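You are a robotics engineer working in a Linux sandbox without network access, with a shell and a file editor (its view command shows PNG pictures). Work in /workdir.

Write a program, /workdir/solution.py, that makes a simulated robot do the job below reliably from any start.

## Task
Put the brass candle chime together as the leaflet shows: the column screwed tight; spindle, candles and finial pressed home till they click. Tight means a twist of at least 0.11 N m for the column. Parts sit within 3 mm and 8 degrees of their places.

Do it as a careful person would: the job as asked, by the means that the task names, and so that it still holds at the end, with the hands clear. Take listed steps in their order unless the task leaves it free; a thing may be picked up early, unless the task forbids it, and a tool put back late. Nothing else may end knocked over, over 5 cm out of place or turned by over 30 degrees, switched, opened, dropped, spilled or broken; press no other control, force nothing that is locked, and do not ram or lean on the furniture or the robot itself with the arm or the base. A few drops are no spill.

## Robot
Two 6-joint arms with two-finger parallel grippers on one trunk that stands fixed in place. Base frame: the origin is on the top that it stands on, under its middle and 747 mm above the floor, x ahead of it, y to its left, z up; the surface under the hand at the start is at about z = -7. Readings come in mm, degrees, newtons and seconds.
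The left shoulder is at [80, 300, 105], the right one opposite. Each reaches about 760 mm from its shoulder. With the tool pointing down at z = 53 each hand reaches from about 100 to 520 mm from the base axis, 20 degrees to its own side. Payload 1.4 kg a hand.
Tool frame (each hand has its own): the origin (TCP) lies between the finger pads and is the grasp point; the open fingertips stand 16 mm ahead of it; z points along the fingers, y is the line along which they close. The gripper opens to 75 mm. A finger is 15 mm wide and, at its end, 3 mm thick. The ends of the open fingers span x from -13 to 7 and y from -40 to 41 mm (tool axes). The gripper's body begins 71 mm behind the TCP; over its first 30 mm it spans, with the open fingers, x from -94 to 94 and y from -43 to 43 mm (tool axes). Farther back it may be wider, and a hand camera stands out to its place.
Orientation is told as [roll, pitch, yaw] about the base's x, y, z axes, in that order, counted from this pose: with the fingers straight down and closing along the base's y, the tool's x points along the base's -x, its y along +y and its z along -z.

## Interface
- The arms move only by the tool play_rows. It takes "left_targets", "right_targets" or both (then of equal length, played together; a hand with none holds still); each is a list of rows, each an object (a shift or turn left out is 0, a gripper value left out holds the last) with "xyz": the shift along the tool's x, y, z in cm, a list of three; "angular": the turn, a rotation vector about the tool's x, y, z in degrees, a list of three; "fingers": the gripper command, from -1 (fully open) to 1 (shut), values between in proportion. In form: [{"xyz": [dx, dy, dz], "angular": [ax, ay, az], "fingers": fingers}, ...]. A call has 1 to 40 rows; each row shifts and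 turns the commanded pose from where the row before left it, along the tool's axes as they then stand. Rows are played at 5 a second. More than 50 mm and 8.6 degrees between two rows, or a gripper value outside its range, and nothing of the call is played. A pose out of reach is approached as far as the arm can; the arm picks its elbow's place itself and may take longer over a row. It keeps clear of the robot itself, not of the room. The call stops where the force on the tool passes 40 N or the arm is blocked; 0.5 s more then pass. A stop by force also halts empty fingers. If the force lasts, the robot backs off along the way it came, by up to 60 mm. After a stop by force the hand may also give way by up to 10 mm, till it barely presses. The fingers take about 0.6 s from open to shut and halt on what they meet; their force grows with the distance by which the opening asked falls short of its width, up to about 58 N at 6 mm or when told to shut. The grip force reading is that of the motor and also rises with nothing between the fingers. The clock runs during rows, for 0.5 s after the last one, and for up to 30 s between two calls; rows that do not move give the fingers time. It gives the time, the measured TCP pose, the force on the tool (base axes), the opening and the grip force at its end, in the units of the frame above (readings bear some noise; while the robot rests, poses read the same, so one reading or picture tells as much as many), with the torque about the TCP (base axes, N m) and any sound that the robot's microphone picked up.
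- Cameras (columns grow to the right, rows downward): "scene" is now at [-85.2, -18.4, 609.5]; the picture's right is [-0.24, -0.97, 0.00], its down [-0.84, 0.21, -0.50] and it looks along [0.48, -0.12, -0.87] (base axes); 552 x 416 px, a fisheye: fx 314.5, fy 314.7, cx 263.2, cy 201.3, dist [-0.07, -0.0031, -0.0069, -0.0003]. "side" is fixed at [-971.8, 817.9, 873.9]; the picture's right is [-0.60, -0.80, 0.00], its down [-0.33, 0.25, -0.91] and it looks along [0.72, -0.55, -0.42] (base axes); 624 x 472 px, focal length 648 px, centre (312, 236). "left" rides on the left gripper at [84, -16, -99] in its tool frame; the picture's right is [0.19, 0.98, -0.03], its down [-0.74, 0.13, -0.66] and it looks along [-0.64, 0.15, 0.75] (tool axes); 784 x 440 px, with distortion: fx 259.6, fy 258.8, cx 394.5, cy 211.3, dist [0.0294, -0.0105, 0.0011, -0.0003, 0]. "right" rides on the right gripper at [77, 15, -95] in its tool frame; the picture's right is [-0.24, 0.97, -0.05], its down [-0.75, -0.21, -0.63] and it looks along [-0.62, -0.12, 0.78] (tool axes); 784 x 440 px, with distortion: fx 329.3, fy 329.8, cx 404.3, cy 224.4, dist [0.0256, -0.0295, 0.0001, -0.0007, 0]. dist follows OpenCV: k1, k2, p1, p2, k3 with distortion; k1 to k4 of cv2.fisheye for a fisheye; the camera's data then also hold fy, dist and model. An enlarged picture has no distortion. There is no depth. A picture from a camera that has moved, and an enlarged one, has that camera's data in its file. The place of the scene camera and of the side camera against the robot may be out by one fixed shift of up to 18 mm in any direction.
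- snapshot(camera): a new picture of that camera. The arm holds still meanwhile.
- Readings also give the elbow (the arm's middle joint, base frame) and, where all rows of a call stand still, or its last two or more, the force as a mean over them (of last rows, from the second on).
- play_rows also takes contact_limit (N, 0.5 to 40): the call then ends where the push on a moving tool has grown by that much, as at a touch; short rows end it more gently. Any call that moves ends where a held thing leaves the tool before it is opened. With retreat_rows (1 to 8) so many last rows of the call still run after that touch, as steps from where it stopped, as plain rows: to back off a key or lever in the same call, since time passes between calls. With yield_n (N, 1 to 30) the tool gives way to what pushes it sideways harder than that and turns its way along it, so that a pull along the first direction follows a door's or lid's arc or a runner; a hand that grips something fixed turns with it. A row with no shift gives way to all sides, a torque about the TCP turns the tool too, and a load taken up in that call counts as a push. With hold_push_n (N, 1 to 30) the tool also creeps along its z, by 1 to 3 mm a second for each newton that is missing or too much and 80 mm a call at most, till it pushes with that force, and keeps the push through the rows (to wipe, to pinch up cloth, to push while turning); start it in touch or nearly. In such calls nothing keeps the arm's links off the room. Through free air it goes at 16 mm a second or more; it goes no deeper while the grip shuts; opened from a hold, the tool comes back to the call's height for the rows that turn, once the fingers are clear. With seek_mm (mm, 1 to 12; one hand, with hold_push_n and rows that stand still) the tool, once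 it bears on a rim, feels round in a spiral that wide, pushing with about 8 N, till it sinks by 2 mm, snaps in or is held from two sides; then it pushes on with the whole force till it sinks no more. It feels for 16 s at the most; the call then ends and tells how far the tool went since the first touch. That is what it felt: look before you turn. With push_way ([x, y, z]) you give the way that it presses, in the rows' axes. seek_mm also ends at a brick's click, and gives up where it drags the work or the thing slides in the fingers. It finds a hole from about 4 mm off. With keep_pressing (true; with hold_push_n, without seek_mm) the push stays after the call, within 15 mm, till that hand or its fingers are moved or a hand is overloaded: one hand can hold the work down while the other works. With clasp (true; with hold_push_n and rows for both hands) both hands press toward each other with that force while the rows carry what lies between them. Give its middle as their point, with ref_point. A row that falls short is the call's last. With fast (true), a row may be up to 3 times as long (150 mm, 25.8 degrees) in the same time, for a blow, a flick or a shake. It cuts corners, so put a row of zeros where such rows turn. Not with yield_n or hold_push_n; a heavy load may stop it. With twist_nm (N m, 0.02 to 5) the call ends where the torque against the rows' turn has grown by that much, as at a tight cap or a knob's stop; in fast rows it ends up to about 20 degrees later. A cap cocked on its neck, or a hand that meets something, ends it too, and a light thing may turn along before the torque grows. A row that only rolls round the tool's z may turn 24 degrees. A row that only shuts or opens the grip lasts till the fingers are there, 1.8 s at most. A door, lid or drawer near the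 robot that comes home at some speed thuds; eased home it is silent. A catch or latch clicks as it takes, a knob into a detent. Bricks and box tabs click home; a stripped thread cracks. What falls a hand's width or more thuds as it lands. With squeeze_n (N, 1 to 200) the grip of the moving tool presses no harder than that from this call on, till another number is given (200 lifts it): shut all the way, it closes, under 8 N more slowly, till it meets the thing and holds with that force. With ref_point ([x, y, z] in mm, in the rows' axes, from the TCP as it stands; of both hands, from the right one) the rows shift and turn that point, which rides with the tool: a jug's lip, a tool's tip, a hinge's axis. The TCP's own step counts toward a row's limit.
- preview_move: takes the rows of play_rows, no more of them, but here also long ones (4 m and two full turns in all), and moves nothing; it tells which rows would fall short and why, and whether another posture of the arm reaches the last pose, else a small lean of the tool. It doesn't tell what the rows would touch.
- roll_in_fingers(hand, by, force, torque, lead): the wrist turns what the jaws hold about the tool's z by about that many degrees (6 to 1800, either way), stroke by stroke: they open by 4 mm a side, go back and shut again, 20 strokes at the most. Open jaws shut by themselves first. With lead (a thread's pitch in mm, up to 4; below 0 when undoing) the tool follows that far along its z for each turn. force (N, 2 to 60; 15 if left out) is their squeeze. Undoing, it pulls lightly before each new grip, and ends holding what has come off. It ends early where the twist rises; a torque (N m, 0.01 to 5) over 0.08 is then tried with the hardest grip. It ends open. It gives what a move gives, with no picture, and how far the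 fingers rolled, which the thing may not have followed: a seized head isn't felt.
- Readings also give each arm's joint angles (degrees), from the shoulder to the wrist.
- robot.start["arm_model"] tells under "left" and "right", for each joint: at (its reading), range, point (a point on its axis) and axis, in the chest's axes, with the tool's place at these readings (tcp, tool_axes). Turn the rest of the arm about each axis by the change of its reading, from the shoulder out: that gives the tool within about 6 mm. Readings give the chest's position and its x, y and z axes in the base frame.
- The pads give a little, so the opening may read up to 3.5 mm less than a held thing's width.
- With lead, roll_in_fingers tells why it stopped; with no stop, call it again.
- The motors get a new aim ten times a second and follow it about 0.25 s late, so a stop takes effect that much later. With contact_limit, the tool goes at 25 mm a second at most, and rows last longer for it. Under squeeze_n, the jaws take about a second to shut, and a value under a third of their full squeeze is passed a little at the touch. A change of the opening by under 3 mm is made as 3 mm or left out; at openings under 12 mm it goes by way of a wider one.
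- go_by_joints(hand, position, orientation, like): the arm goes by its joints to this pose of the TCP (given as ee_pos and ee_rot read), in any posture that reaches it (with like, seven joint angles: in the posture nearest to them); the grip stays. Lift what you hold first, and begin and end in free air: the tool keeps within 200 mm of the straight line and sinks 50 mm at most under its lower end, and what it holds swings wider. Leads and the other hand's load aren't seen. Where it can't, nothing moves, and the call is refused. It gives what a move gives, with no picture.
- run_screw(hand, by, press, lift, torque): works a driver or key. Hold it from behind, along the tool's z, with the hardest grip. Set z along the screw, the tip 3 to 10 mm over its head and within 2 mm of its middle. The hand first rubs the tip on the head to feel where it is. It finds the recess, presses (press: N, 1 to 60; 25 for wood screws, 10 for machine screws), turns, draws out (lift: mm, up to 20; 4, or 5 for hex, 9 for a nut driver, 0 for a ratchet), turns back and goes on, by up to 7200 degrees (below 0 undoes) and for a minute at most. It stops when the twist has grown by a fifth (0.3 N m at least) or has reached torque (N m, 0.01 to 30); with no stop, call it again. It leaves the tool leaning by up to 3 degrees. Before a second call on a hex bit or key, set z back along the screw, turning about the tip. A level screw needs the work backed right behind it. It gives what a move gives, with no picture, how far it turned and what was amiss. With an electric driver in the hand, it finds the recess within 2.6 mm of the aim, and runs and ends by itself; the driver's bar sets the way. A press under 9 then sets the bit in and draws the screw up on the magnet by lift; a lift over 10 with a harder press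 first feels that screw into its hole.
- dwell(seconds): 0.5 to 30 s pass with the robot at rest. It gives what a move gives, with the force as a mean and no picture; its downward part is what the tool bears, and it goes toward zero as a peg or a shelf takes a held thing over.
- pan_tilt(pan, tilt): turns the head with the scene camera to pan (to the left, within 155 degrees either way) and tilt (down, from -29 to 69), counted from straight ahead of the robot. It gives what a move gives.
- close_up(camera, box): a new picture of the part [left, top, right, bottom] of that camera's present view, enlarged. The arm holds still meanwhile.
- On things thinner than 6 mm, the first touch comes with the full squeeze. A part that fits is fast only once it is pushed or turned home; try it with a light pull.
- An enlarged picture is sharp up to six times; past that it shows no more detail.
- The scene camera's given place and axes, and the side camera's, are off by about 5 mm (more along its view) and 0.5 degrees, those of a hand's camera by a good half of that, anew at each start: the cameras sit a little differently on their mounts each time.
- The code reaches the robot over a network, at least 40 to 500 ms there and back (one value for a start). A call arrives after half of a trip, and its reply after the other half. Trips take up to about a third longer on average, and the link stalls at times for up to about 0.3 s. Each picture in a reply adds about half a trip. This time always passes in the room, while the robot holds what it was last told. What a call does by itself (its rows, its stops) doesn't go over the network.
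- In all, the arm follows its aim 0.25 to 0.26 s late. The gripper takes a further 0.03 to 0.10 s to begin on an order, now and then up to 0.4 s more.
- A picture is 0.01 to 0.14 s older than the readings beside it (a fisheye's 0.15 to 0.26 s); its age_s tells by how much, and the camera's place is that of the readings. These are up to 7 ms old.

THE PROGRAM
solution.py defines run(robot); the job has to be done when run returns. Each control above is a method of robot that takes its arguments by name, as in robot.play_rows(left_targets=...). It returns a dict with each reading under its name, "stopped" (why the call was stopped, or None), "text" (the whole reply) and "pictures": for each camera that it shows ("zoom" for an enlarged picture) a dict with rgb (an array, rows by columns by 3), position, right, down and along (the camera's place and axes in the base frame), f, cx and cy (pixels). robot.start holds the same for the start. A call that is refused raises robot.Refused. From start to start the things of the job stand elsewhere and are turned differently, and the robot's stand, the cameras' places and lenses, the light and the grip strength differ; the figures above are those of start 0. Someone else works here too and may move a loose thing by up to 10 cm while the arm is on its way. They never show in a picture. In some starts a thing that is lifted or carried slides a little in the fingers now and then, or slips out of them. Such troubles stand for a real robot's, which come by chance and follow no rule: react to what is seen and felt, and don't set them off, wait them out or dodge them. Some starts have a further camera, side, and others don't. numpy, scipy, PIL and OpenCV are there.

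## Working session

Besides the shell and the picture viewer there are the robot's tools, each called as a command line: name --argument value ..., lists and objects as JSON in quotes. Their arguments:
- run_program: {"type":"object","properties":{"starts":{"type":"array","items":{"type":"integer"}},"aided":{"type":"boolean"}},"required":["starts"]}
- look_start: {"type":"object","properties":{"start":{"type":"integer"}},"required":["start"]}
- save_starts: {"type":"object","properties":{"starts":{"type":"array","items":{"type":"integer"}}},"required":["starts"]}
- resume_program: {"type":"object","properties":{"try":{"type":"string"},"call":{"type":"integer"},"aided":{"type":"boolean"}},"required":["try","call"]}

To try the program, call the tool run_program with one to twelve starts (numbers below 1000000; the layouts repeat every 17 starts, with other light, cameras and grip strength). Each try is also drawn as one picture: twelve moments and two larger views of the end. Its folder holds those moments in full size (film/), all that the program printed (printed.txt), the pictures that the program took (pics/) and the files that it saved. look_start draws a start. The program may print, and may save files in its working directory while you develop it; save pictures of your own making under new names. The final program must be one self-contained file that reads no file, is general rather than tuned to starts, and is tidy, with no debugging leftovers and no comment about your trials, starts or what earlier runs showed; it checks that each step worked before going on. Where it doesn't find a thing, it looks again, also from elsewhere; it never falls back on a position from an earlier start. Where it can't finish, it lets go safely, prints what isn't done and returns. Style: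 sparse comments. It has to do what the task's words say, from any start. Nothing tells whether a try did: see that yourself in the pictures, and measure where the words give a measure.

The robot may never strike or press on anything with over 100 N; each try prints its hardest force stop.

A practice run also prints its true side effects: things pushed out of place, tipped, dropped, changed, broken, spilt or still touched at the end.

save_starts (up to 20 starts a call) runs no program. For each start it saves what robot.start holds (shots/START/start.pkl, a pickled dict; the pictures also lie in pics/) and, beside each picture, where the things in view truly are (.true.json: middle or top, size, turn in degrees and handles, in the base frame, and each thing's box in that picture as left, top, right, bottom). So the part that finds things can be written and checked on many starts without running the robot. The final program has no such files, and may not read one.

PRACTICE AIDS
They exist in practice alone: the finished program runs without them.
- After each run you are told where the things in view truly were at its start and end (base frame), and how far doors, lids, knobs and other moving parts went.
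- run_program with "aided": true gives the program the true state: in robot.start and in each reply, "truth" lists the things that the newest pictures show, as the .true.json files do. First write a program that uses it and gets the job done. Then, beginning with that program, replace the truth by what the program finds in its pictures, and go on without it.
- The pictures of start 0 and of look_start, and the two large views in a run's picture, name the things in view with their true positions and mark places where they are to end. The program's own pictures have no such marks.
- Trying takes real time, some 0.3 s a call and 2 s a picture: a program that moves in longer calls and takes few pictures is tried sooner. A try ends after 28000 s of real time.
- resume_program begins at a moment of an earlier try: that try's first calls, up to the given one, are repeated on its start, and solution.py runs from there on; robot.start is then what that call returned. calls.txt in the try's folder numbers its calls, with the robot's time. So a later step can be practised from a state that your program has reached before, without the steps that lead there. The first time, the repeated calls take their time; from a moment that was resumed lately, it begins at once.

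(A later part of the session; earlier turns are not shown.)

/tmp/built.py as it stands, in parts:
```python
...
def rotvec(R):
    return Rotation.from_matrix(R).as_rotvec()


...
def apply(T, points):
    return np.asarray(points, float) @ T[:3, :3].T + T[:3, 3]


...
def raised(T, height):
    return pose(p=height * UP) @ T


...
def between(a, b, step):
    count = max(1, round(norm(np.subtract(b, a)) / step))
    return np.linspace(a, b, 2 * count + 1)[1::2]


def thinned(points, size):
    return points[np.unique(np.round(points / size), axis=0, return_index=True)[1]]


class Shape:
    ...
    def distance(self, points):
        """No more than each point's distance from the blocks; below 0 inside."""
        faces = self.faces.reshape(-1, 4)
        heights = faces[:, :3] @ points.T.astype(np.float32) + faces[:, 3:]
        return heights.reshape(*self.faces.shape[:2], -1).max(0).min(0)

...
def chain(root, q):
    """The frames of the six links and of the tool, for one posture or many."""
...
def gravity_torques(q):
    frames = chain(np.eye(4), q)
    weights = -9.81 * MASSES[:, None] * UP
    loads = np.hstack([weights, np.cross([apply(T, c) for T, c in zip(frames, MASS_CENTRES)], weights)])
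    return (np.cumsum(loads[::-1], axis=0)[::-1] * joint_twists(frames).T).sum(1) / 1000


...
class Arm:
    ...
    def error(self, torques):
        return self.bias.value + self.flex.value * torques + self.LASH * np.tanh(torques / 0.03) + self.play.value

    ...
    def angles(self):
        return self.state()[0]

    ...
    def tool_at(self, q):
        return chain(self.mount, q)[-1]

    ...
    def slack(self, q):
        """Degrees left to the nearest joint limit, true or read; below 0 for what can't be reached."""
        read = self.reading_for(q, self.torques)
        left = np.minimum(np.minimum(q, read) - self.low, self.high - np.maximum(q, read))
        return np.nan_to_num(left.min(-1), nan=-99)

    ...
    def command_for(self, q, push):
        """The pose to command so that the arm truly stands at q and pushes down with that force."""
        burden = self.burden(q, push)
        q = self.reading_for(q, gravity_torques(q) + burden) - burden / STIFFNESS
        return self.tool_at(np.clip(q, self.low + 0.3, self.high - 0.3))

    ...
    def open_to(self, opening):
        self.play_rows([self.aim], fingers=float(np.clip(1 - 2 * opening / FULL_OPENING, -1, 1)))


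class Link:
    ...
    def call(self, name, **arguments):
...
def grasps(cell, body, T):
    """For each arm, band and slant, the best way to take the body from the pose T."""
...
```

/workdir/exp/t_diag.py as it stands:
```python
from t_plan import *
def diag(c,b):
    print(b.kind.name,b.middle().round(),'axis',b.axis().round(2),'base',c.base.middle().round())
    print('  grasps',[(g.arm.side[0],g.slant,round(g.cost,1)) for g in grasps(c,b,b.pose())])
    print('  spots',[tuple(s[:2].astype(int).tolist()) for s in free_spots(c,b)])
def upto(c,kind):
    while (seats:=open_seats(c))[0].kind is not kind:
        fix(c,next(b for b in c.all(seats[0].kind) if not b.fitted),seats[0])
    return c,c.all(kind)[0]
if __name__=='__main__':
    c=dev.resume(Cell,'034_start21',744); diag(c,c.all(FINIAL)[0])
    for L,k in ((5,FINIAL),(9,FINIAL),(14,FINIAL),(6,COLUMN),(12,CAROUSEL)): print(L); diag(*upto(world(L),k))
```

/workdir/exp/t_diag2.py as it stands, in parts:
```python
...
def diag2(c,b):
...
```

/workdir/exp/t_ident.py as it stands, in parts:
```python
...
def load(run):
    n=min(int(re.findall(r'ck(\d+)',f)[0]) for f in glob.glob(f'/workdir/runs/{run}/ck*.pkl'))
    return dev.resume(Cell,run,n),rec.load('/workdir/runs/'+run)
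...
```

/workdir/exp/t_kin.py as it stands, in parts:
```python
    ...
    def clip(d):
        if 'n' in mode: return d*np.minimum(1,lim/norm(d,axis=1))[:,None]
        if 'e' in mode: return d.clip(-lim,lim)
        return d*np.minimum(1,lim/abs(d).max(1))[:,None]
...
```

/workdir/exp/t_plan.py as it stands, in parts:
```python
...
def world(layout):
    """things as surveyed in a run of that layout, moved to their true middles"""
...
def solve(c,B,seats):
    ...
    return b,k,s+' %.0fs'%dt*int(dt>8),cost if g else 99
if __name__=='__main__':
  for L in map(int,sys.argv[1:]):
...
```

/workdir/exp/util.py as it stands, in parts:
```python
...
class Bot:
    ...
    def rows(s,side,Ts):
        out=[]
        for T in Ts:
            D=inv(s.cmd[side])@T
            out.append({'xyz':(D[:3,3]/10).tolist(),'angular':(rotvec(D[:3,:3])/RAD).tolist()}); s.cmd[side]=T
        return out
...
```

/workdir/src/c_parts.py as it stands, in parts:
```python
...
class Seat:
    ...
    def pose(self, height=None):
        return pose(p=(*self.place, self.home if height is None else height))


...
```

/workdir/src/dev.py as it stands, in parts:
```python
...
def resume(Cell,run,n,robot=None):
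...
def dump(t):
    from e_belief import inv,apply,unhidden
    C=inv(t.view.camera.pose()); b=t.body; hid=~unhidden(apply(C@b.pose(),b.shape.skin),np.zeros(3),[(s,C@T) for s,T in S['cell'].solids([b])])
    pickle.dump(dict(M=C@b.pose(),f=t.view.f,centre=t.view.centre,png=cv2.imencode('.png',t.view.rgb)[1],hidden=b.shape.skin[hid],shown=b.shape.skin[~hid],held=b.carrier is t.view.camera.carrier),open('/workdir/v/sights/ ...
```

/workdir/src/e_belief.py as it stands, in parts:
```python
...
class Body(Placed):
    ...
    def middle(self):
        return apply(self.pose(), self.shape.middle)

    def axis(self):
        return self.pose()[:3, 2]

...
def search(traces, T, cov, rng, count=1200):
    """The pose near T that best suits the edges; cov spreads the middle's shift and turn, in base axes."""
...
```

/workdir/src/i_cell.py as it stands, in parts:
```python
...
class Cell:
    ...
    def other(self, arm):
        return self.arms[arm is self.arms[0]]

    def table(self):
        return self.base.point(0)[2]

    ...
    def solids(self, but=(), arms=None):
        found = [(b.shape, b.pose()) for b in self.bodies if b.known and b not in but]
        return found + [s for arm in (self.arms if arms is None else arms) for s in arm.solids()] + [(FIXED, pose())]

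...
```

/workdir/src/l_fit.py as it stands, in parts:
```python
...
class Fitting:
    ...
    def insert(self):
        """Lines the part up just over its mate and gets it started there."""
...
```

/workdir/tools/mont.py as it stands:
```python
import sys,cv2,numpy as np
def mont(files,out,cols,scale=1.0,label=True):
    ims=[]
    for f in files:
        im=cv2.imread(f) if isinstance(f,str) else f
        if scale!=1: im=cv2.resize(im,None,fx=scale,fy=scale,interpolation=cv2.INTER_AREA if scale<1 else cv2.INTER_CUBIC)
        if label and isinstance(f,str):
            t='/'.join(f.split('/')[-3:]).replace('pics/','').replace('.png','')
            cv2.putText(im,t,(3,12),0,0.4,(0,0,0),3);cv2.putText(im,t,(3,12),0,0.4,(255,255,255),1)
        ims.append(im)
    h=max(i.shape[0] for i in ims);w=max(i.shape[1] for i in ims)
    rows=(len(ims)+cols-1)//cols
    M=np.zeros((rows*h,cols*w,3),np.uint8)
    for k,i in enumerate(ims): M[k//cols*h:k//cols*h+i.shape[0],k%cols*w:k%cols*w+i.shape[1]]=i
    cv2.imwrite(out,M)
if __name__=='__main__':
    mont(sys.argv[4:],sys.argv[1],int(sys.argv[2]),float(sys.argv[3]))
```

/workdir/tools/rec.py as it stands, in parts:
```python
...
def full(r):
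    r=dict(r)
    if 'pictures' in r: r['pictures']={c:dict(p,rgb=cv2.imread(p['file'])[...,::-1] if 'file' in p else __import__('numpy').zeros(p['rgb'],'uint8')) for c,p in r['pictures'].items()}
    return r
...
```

```bash
cd /workdir/exp && python3 - <<'E' | cut -c1-200
from t_diag2 import *
for L,k in ((5,FINIAL),(10,FINIAL),(14,FINIAL),(6,COLUMN),(12,CAROUSEL)):
    c,b=upto(world(L),k); print(L,b.middle().round(),b.axis(),[(g.arm.side[0],g.slant,int(g.cost)) for g in grasps(c,b,b.pose())]); diag2(c,b)
E
```

```text
5 [ 134. -257.    8.] [ 0.97 -0.21  0.09] []
   left 82 19 -0.41 [-8.2 -8.2  7.6 -0.1] [19. 20. 19. 10.] [-74.  58. -43.  55. -14. -62.] [(-2.7, 'f', 'guard'), (-2.2, 'f', 'guard'), (-1.1, 'f', 'floor')]
   right 72 19 -0.41 [-8.2 -8.2 28.3 -0.8] [21. 16.  8. 11.] [27. -1. 49. 67. -9. 46.] [(-2.7, 'f', 'guard'), (-2.5, 'f', 'floor'), (-2.2, 'f', 'guard')]
   right 82 19 -0.41 [-8.2 -8.2 24.4 -0.1] [22. 17.  8. 12.] [ 35.  -8.  52.  66. -13.  52.] [(-2.7, 'f', 'guard'), (-2.2, 'f', 'guard'), (-1.1, 'f', 'floor')]
   right 90 19 -0.41 [-8.2 -8.2 15.1 -0.1] [22. 17.  8. 12.] [ 42. -13.  55.  66. -18.  58.] [(-2.7, 'f', 'guard'), (-2.2, 'f', 'guard'), (-1.2, 'f', 'floor')]
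10 [ 217. -197.    9.] [-0.56 -0.83  0.09] []
   right -72 19 0.21 [ 2.8  6.9 13.9  2.8] [36. 35. 25. 31.] [ 24. -11.  48.  48.  17. -29.] [(0.9, 'f', 'floor'), (3.1, 'l0', 'hand'), (8.0, 'f', 'finial')]
   right -82 19 0.4 [-5.7  9.9  8.5 -2.5] [29. 24. 15. 20.] [ 21.   6.  36.  59.  21. -35.] [(-1.9, 'f', 'floor'), (-1.8, 'f', 'bell'), (2.7, 'f', 'base')]
   left 115 19 -0.0 [-4.1 -4.8 -7.2 -7.6] [33. 33. 27. 26.] [-68.  49. -29.  52. -25.  52.] [(-7.6, 'palm', 'carousel'), (0.6, 'palm', 'fan wheel'), (2.7, 'palm', 'column')]
   left 130 19 -0.21 [-5.3 -5.  -7.3  2.7] [31. 29. 22. 24.] [-61.  52. -31.  54. -45.  52.] [(-7.3, 'palm', 'fan wheel'), (-4.5, 'l4', 'fan wheel'), (-0.6, 'f', 'bell')]
14 [505. -98.   3.] [ 0.05 -0.98  0.16] []
   right 72 19 -0.0 [-6.4  8.4  8.5  8.4] [12. 13.  8. 12.] [ 16.  48. -26.  66.   8. 103.] [(-2.1, 'f', 'floor'), (-0.6, 'f', 'parts board'), (5.9, 'f', 'floor')]
   right -62 19 0.0 [-7.3  7.9  7.8  7.5] [19. 15.  7. 11.] [ 23.  50. -33.  67.  17. -69.] [(-2.4, 'f', 'floor'), (-0.3, 'f', 'parts board'), (5.6, 'f', 'floor')]
   right -54 19 0.0 [-8.9  9.2  9.3  9.1] [24. 21. 13. 17.] [ 20.  47. -27.  62.  25. -71.] [(-3.0, 'f', 'floor'), (-0.3, 'f', 'parts board'), (5.0, 'f', 'floor')]
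   right 46 19 -0.21 [-9.8  7.5  7.6  8.1] [15. 11.  1.  9.] [  8.  56. -30.  71.  35.  98.] [(-3.3, 'f', 'floor'), (-2.9, 'f', 'floor'), (0.6, 'f', 'parts board')]
6 [455. -86.   3.] [ 0.65 -0.76  0.01] []
   right -90 59.5 -0.41 [-3.8 18.1 22.6 19.4] [19. 19. 18. 19.] [ 31.  22.  19.  25.   3. -99.] [(-1.3, 'f', 'leaflet'), (0.1, 'f', 'floor'), (6.4, 'f', 'parts board')]
   right -100 59.5 -0.41 [-3.9 14.3 23.1 18.6] [23. 23. 24. 23.] [ 35.  23.  21.  22.  -9. -95.] [(-1.3, 'f', 'floor'), (-1.2, 'f', 'leaflet'), (7.4, 'f', 'parts board')]
   right -82 59.5 -0.41 [-4.2 11.  10.7 14.6] [15. 14. 13. 15.] [  27.   22.   17.   29.   13. -103.] [(-1.4, 'f', 'leaflet'), (-0.4, 'f', 'floor'), (5.3, 'f', 'parts board')]
   right 115 59.5 0.21 [-4.2 13.3 15.9 14.8] [33. 32. 30. 33.] [ 30.  29.   4.  40. -23.  79.] [(-1.4, 'f', 'leaflet'), (2.5, 'f', 'floor'), (4.5, 'f', 'parts board')]
12 [ 125. -452.   20.] [-0.65  0.52 -0.55] []
   right 130 70 -0.49 [-3.8 -1.3 19.5 -0.8] [17. 13.  5.  8.] [-95.   4.  44.  71.   5. 100.] [(-2.6, 'f', 'carousel'), (-1.3, 'f', 'floor'), (-0.9, 'f', 'carousel')]
   right -90 70 0.34 [-4.2  6.8 18.9 -0.4] [29. 23. 12. 19.] [-105.  -13.   56.   59.   39.  -77.] [(-3.4, 'f', 'carousel'), (-2.4, 'f', 'carousel'), (-1.4, 'f', 'floor')]
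   right -100 70 0.17 [-7.8  2.4  7.9  1.7] [25. 28. 20. 28.] [-89. -27.  60.  51.  25. -54.] [(-4.6, 'f', 'carousel'), (-3.4, 'f', 'carousel'), (-0.0, 'f', 'floor')]
   right -115 70 0.17 [-8.9 -4.1 18.9  1.4] [32. 29. 20. 25.] [-76. -16.  53.  53.  13. -43.] [(-5.0, 'f', 'carousel'), (-4.9, 'f', 'carousel'), (2.8, 'l0', 'hand')]
```

```bash
cd /workdir && f() { grep "identify.*$2" runs/035_start$1/log.txt | tail -1 | sed 's/.*#\([0-9]*\).*/\1/' | xargs printf "runs/035_start$1/dbg/%04d.jpg "; }; python3 tools/mont.py v/m.png 3 0.8 $(f 6 colu) $(f 14 fini) $(f 5 fini)
```

```text
(no output)
```

View /workdir/v/m.png

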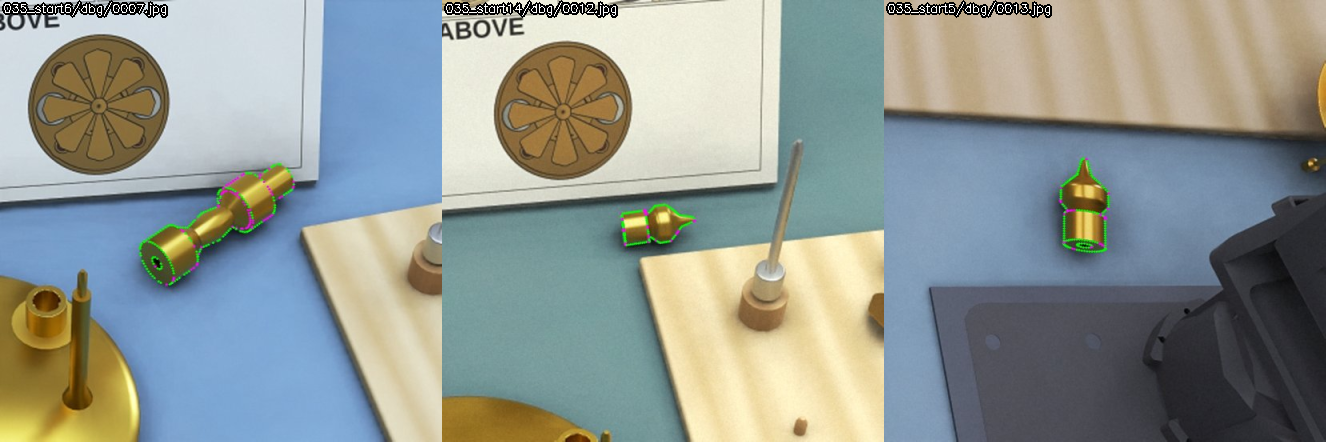

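```bash
cd /workdir && cat > solution.py <<'E'
import sys,pickle,re; sys.path.insert(0,'/workdir/src')
from k_work import *
def run(robot):
    c=dev.resume(Cell,'035_start5',58,robot); rng=c.rng; out=[]; dev.log=lambda *a:0
    for a,op,N in ((c.arms[1],28,150),(c.arms[1],70,30),(c.arms[0],28,40)):
      a.open_to(op); n=0
      while n<N:
        p=np.array([rng.uniform(60,165),rng.uniform(-460,-150),c.table()+14])
        if n%2: p[:2]=rng.uniform(125,160),rng.uniform(-320,-220)
        T=pose(rot(rng.normal(size=3)*.25)@rot(UP*rng.uniform(0,7))@rot(Y*math.pi),p)
        Q=a.solve(np.array([raised(T,h) for h in np.linspace(52,0,27)]))
        if a.slack(Q).min()<4: continue
        S=a.solids(chain(a.mount,Q[-1])); hand=np.vstack([apply(M,s.corners) for s,M in S[-3:]])
        if min(s.distance(apply(inv(M),hand)).min() for s,M in S[:3]+c.other(a).solids()[:3])<22 or not -30<GUARDED.distance(hand).min()<6: continue
        top=HOME+Q[0]*(1,0,0,0,0,1); way=[*np.linspace(a.angles(),top,7)[1:],*np.linspace(top,Q[0],9)[1:-1],*Q]; rows=[]; aim=a.aim
        for w in way:
            T=a.command_for(w,0); s=inv(aim)@T; aim=T; rows.append({'xyz':(s[:3,3]/10).tolist(),'angular':(rotvec(s[:3,:3])/RAD).tolist()})
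        try: t=c.link.call('preview_move',**{a.side+'_targets':rows})['text']
        except Setback as e: t=str(e)
        m=re.search(r'\(row (\d+): ([^;]*);',t); n+=1
        k=int(m[1])-1 if m else len(way)-1; q=way[k]
        out.append((a.side,a.opening,k-13 if m else None,t,q,q-a.error(gravity_torques(q)),a.solve(a.command_for(q,0))))
    pickle.dump(out,open('probe.pkl','wb')); print(len(out))
E
```

```text
(no output)
```

resume_program --try "035_start5" --call 58

```text
start 5: the program ran to its end; ended at 199 s after 223 calls; force stops 0; side effects: none; picture: runs/037_start5/film.png
truly, at the start (base frame, mm): chime base middle [348.0, -27.0, 48.0], turned 144.0 degrees; boat carousel middle [159.0, -386.0, 41.0], turned 29.0 degrees; fan wheel middle [343.0, -382.0, 18.0], turned 66.0 degrees; bell middle [204.0, 231.0, 13.0], turned -142.0 degrees; bell middle [527.0, 304.0, 13.0], turned -2.0 degrees; column middle [229.0, -158.0, 11.0], turned 95.0 degrees; spindle middle [366.0, -241.0, 63.0], turned -94.0 degrees; finial middle [134.0, -257.0, 8.0], turned 168.0 degrees; chime candle middle [297.0, 233.0, 49.0], turned -37.0 degrees; chime candle middle [377.0, 207.0, 49.0], turned 27.0 degrees; chime candle middle [296.0, 103.0, 49.0], turned 49.0 degrees; chime candle middle [367.0, 117.0, 49.0], turned 29.0 degrees; brass parts board middle [286.0, -316.0, 10.0], turned -94.0 degrees; candle board middle [372.0, 162.0, 10.0], turned -96.0 degrees; leaflet middle [581.0, -70.0, 131.0], turned -99.0 degrees; yellow napkin middle [389.0, 595.0, 14.0], its own corners [[280.0, 653.0, 2.0], [305.0, 563.0, -1.0], [434.0, 493.0, 1.0], [428.0, 649.0, 3.0]], 33% lying open
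truly, at the end (base frame, mm): chime base middle [348.0, -27.0, 48.0], turned 144.0 degrees; boat carousel middle [159.0, -386.0, 41.0], turned 29.0 degrees; fan wheel middle [343.0, -382.0, 18.0], turned 66.0 degrees; bell middle [204.0, 231.0, 13.0], turned -142.0 degrees; bell middle [527.0, 304.0, 13.0], turned -2.0 degrees; column middle [229.0, -158.0, 11.0], turned 95.0 degrees; spindle middle [366.0, -241.0, 63.0], turned -94.0 degrees; finial middle [134.0, -257.0, 8.0], turned 168.0 degrees; chime candle middle [297.0, 233.0, 49.0], turned -37.0 degrees; chime candle middle [377.0, 207.0, 49.0], turned 27.0 degrees; chime candle middle [296.0, 103.0, 49.0], turned 49.0 degrees; chime candle middle [367.0, 117.0, 49.0], turned 29.0 degrees; orange t-shirt middle [142.0, -699.0, 33.0], its own corners (two of the hem, then the upper outer ends) [[96.0, -700.0, 1.0], [136.0, -711.0, -1.0], [180.0, -776.0, -1.0], [133.0, -596.0, -1.0]], the middle of its top edge [197.0, -691.0, 5.0], 20% lying open; yellow napkin middle [389.0, 595.0, 14.0], its own corners [[280.0, 653.0, 2.0], [305.0, 563.0, -1.0], [434.0, 493.0, 1.0], [428.0, 649.0, 3.0]], 33% lying open; brass parts board middle [286.0, -316.0, 10.0], turned -94.0 degrees
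220
```

```bash
cd /workdir/exp && cat > t_guard.py <<'E'
from t_plan import *
import collections
O=pickle.load(open('/workdir/runs/037_start5/probe.pkl','rb')); c=world(5)
print(collections.Counter('free' if o[2] is None else 'early' if o[2]<=0 else 'hit' for o in O))
R=[]
for side,op,k,t,q,q2,q3 in O:
    a=c.arms[side=='right']; m=re.search(r'short by ([\d.]+)',t); row=[]
    for qq in (q,q2,q3):
        T=a.tool_at(qq); tips=apply(T,[(0,op/2,16),(0,-op/2,16)]); tip=tips[np.argmin(norm(tips[:,:2]-np.clip(tips[:,:2],(60,-346),(60,-236)),axis=1))]; row.append(tip)
    R.append((side[0],op,k,m and m[1],row))
if __name__=='__main__':
  im=np.full((800,1500,3),255,np.uint8)
  f=lambda p:(int((-p[1]-130)*4.2),int(780-(p[0]-30)*4.2))
  cv2.rectangle(im,f((18,-180)),f((102,-402)),(0,0,0))
  for s,op,k,sh,row in R:
    p=row[0]; cv2.putText(im,'%d'%(p[2]-c.table()),f(p),0,.42,(0,150,0) if k is None else (0,0,255) if k<=0 else (255,0,0) if s=='r' else (200,0,200),1,16)
  cv2.circle(im,f((134,-257)),6,(0,160,255),-1)
  cv2.imwrite('/workdir/v/m.png',im)
E
python3 t_guard.py
```

```text
Counter({'free': 168, 'hit': 40, 'early': 12})
```

View /workdir/v/m.png

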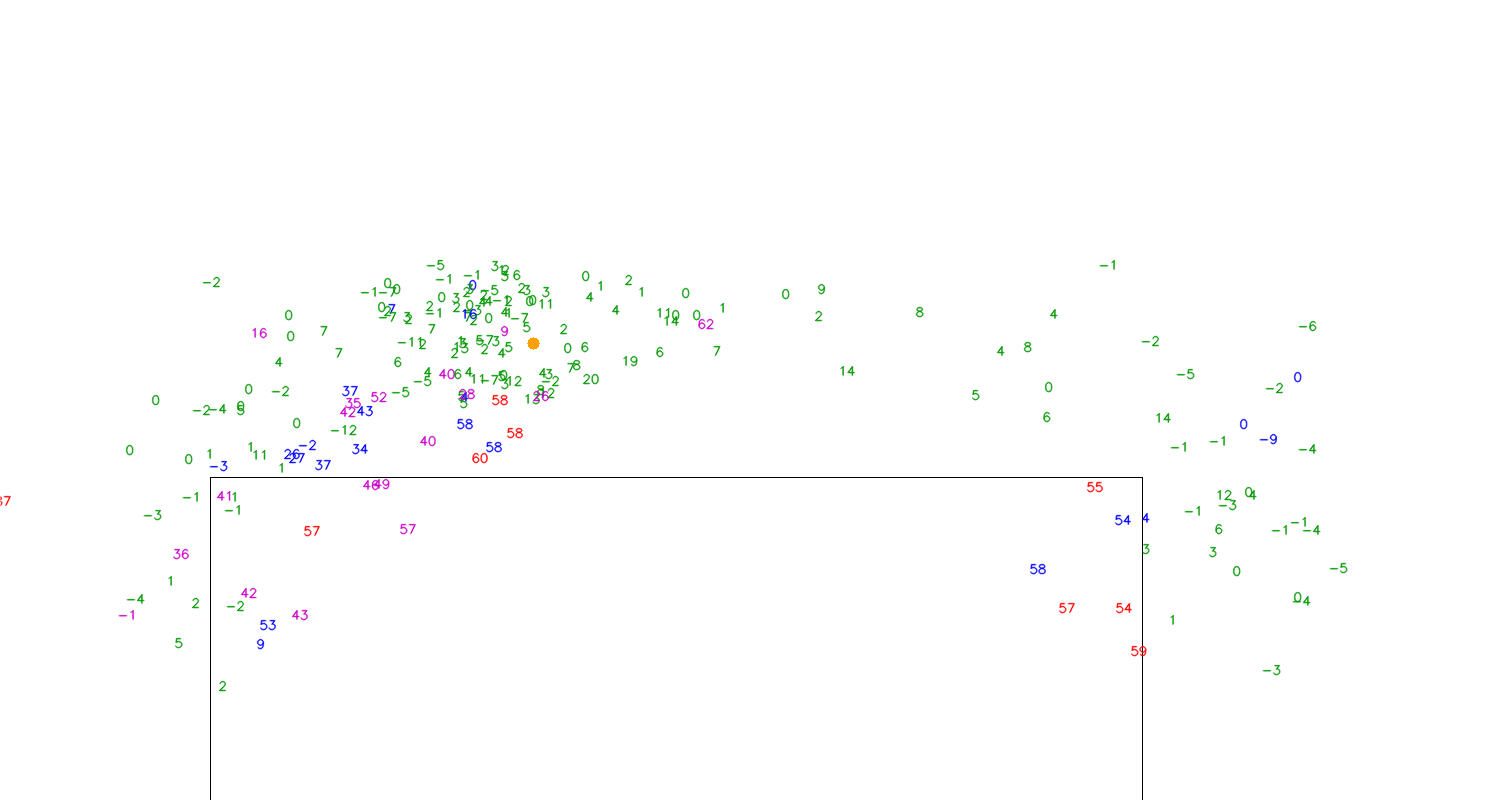

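```bash
cd /workdir/exp && cat > t_guard2.py <<'E'
from t_guard import *
from scipy.optimize import least_squares
def dense(s):
    P=[s.skin]
    for k in range(0,len(s.corners),8):
        C=s.corners[k:k+8]; P+=[between(a,b,4) for a,b in itertools.combinations(C,2)]
    return thinned(np.vstack(P),3)
D={id(s):dense(s) if s is not a.palm else s.skin for a in c.arms for s in [a.palm,*a.fingers]}
for h in range(3):
    H=[]
    for o in O:
        if o[2] is not None and o[2]<=0: continue
        a=c.arms[o[0]=='right']; S=a.solids(chain(a.mount,o[4+h]),o[1]); P=np.vstack([apply(T,D[id(s)]) for s,T in S[-3:]]); H.append((P,o[2] is not None,o,S[-3][1]))
    def dist(p,P): return np.minimum(norm(P-(p[0],p[1],p[3]),axis=1),norm(P-(p[0],p[2],p[3]),axis=1))-p[4]
    def res(p): return np.array([d if hit else min(d,0) for P,hit,*_ in H for d in [dist(p,P).min()]])
    r=least_squares(res,[60,-236,-346,0,70],loss='soft_l1',f_scale=2); print(h,r.x,r.cost)
    print('  hit',np.sort([round(d) for d,e in zip(r.fun,H) if e[1]]),'free',np.sort([round(d) for d,e in zip(r.fun,H) if not e[1] and d<-.5]))
    if h==0:
        for d,(P,hit,o,T) in sorted(zip(r.fun,H),key=lambda e:e[0]):
            if abs(d)>5: print('     ',o[0],o[1],hit,round(d),apply(inv(T),P[dist(r.x,P).argmin()]).round(),P[dist(r.x,P).argmin()].round())
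E
python3 t_guard2.py
```

```text
Counter({'free': 168, 'hit': 40, 'early': 12})
0 [  75.62 -229.42 -361.41   21.06   41.11] 305.242426131981
  hit [-13 -10  -8  -7  -6  -6  -5  -5  -3  -3  -3  -3  -2  -1  -1  -1  -1   0   0   0   0   0   1   1   2   2   2   2   3   3   3   3   4   5   7   7   8   9  15  46] free [-1 -1 -1 -1]
      left 28.1 True -13 [-33.  20. -10.] [  87. -221.   46.]
      left 28.1 True -10 [ -9. -17.  16.] [  76. -204.   39.]
      left 28.1 True -8 [  6. -17.  16.] [ 105. -227.   37.]
      left 28.1 True -7 [  5. -17.  16.] [  96. -221.   47.]
      left 28.1 True -6 [  6. -14.  16.] [  85. -221.   54.]
      right 28.1 True -6 [-9. 17. 16.] [ 100. -208.   34.]
      left 28.1 True -5 [  6. -17.  16.] [  94. -220.   50.]
      left 28.1 True 5 [ 6. 14. 16.] [ 104. -197.   39.]
      left 28.1 True 7 [-41.  14. -18.] [  93. -190.   42.]
      right 69.6 True 7 [-9. 37. 16.] [ 110. -230.   55.]
      right 28.1 True 8 [-9. 17. 16.] [ 108. -236.   57.]
      left 28.1 True 9 [-9. 17. 16.] [  88. -184.   39.]
      left 28.1 True 15 [  5. -17.  16.] [  79. -175.   35.]
      left 28.1 True 46 [ 5. 17. 16.] [ 147. -277.   38.]
1 [  82.05 -227.97 -367.98   16.38   47.35] 250.69601232817823
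  hit [-10  -8  -7  -6  -5  -4  -3  -3  -3  -2  -2  -1  -1  -1  -1  -1  -1  -1   0   0   1   1   1   1   2   2   2   2   2   2   3   4   4   5   5   5   5   6   7  49] free [-3 -2 -1 -1 -1]
2 [  63.23 -232.28 -364.52   21.36   50.87] 222.41613902809559
  hit [-12 -10  -8  -5  -4  -4  -3  -3  -2  -2  -2  -2  -1  -1  -1  -1   0   0   0   0   1   1   1   1   1   1   2   2   2   2   2   3   3   3   3   4   4   6   6  47] free [-1 -1 -1 -1]
```

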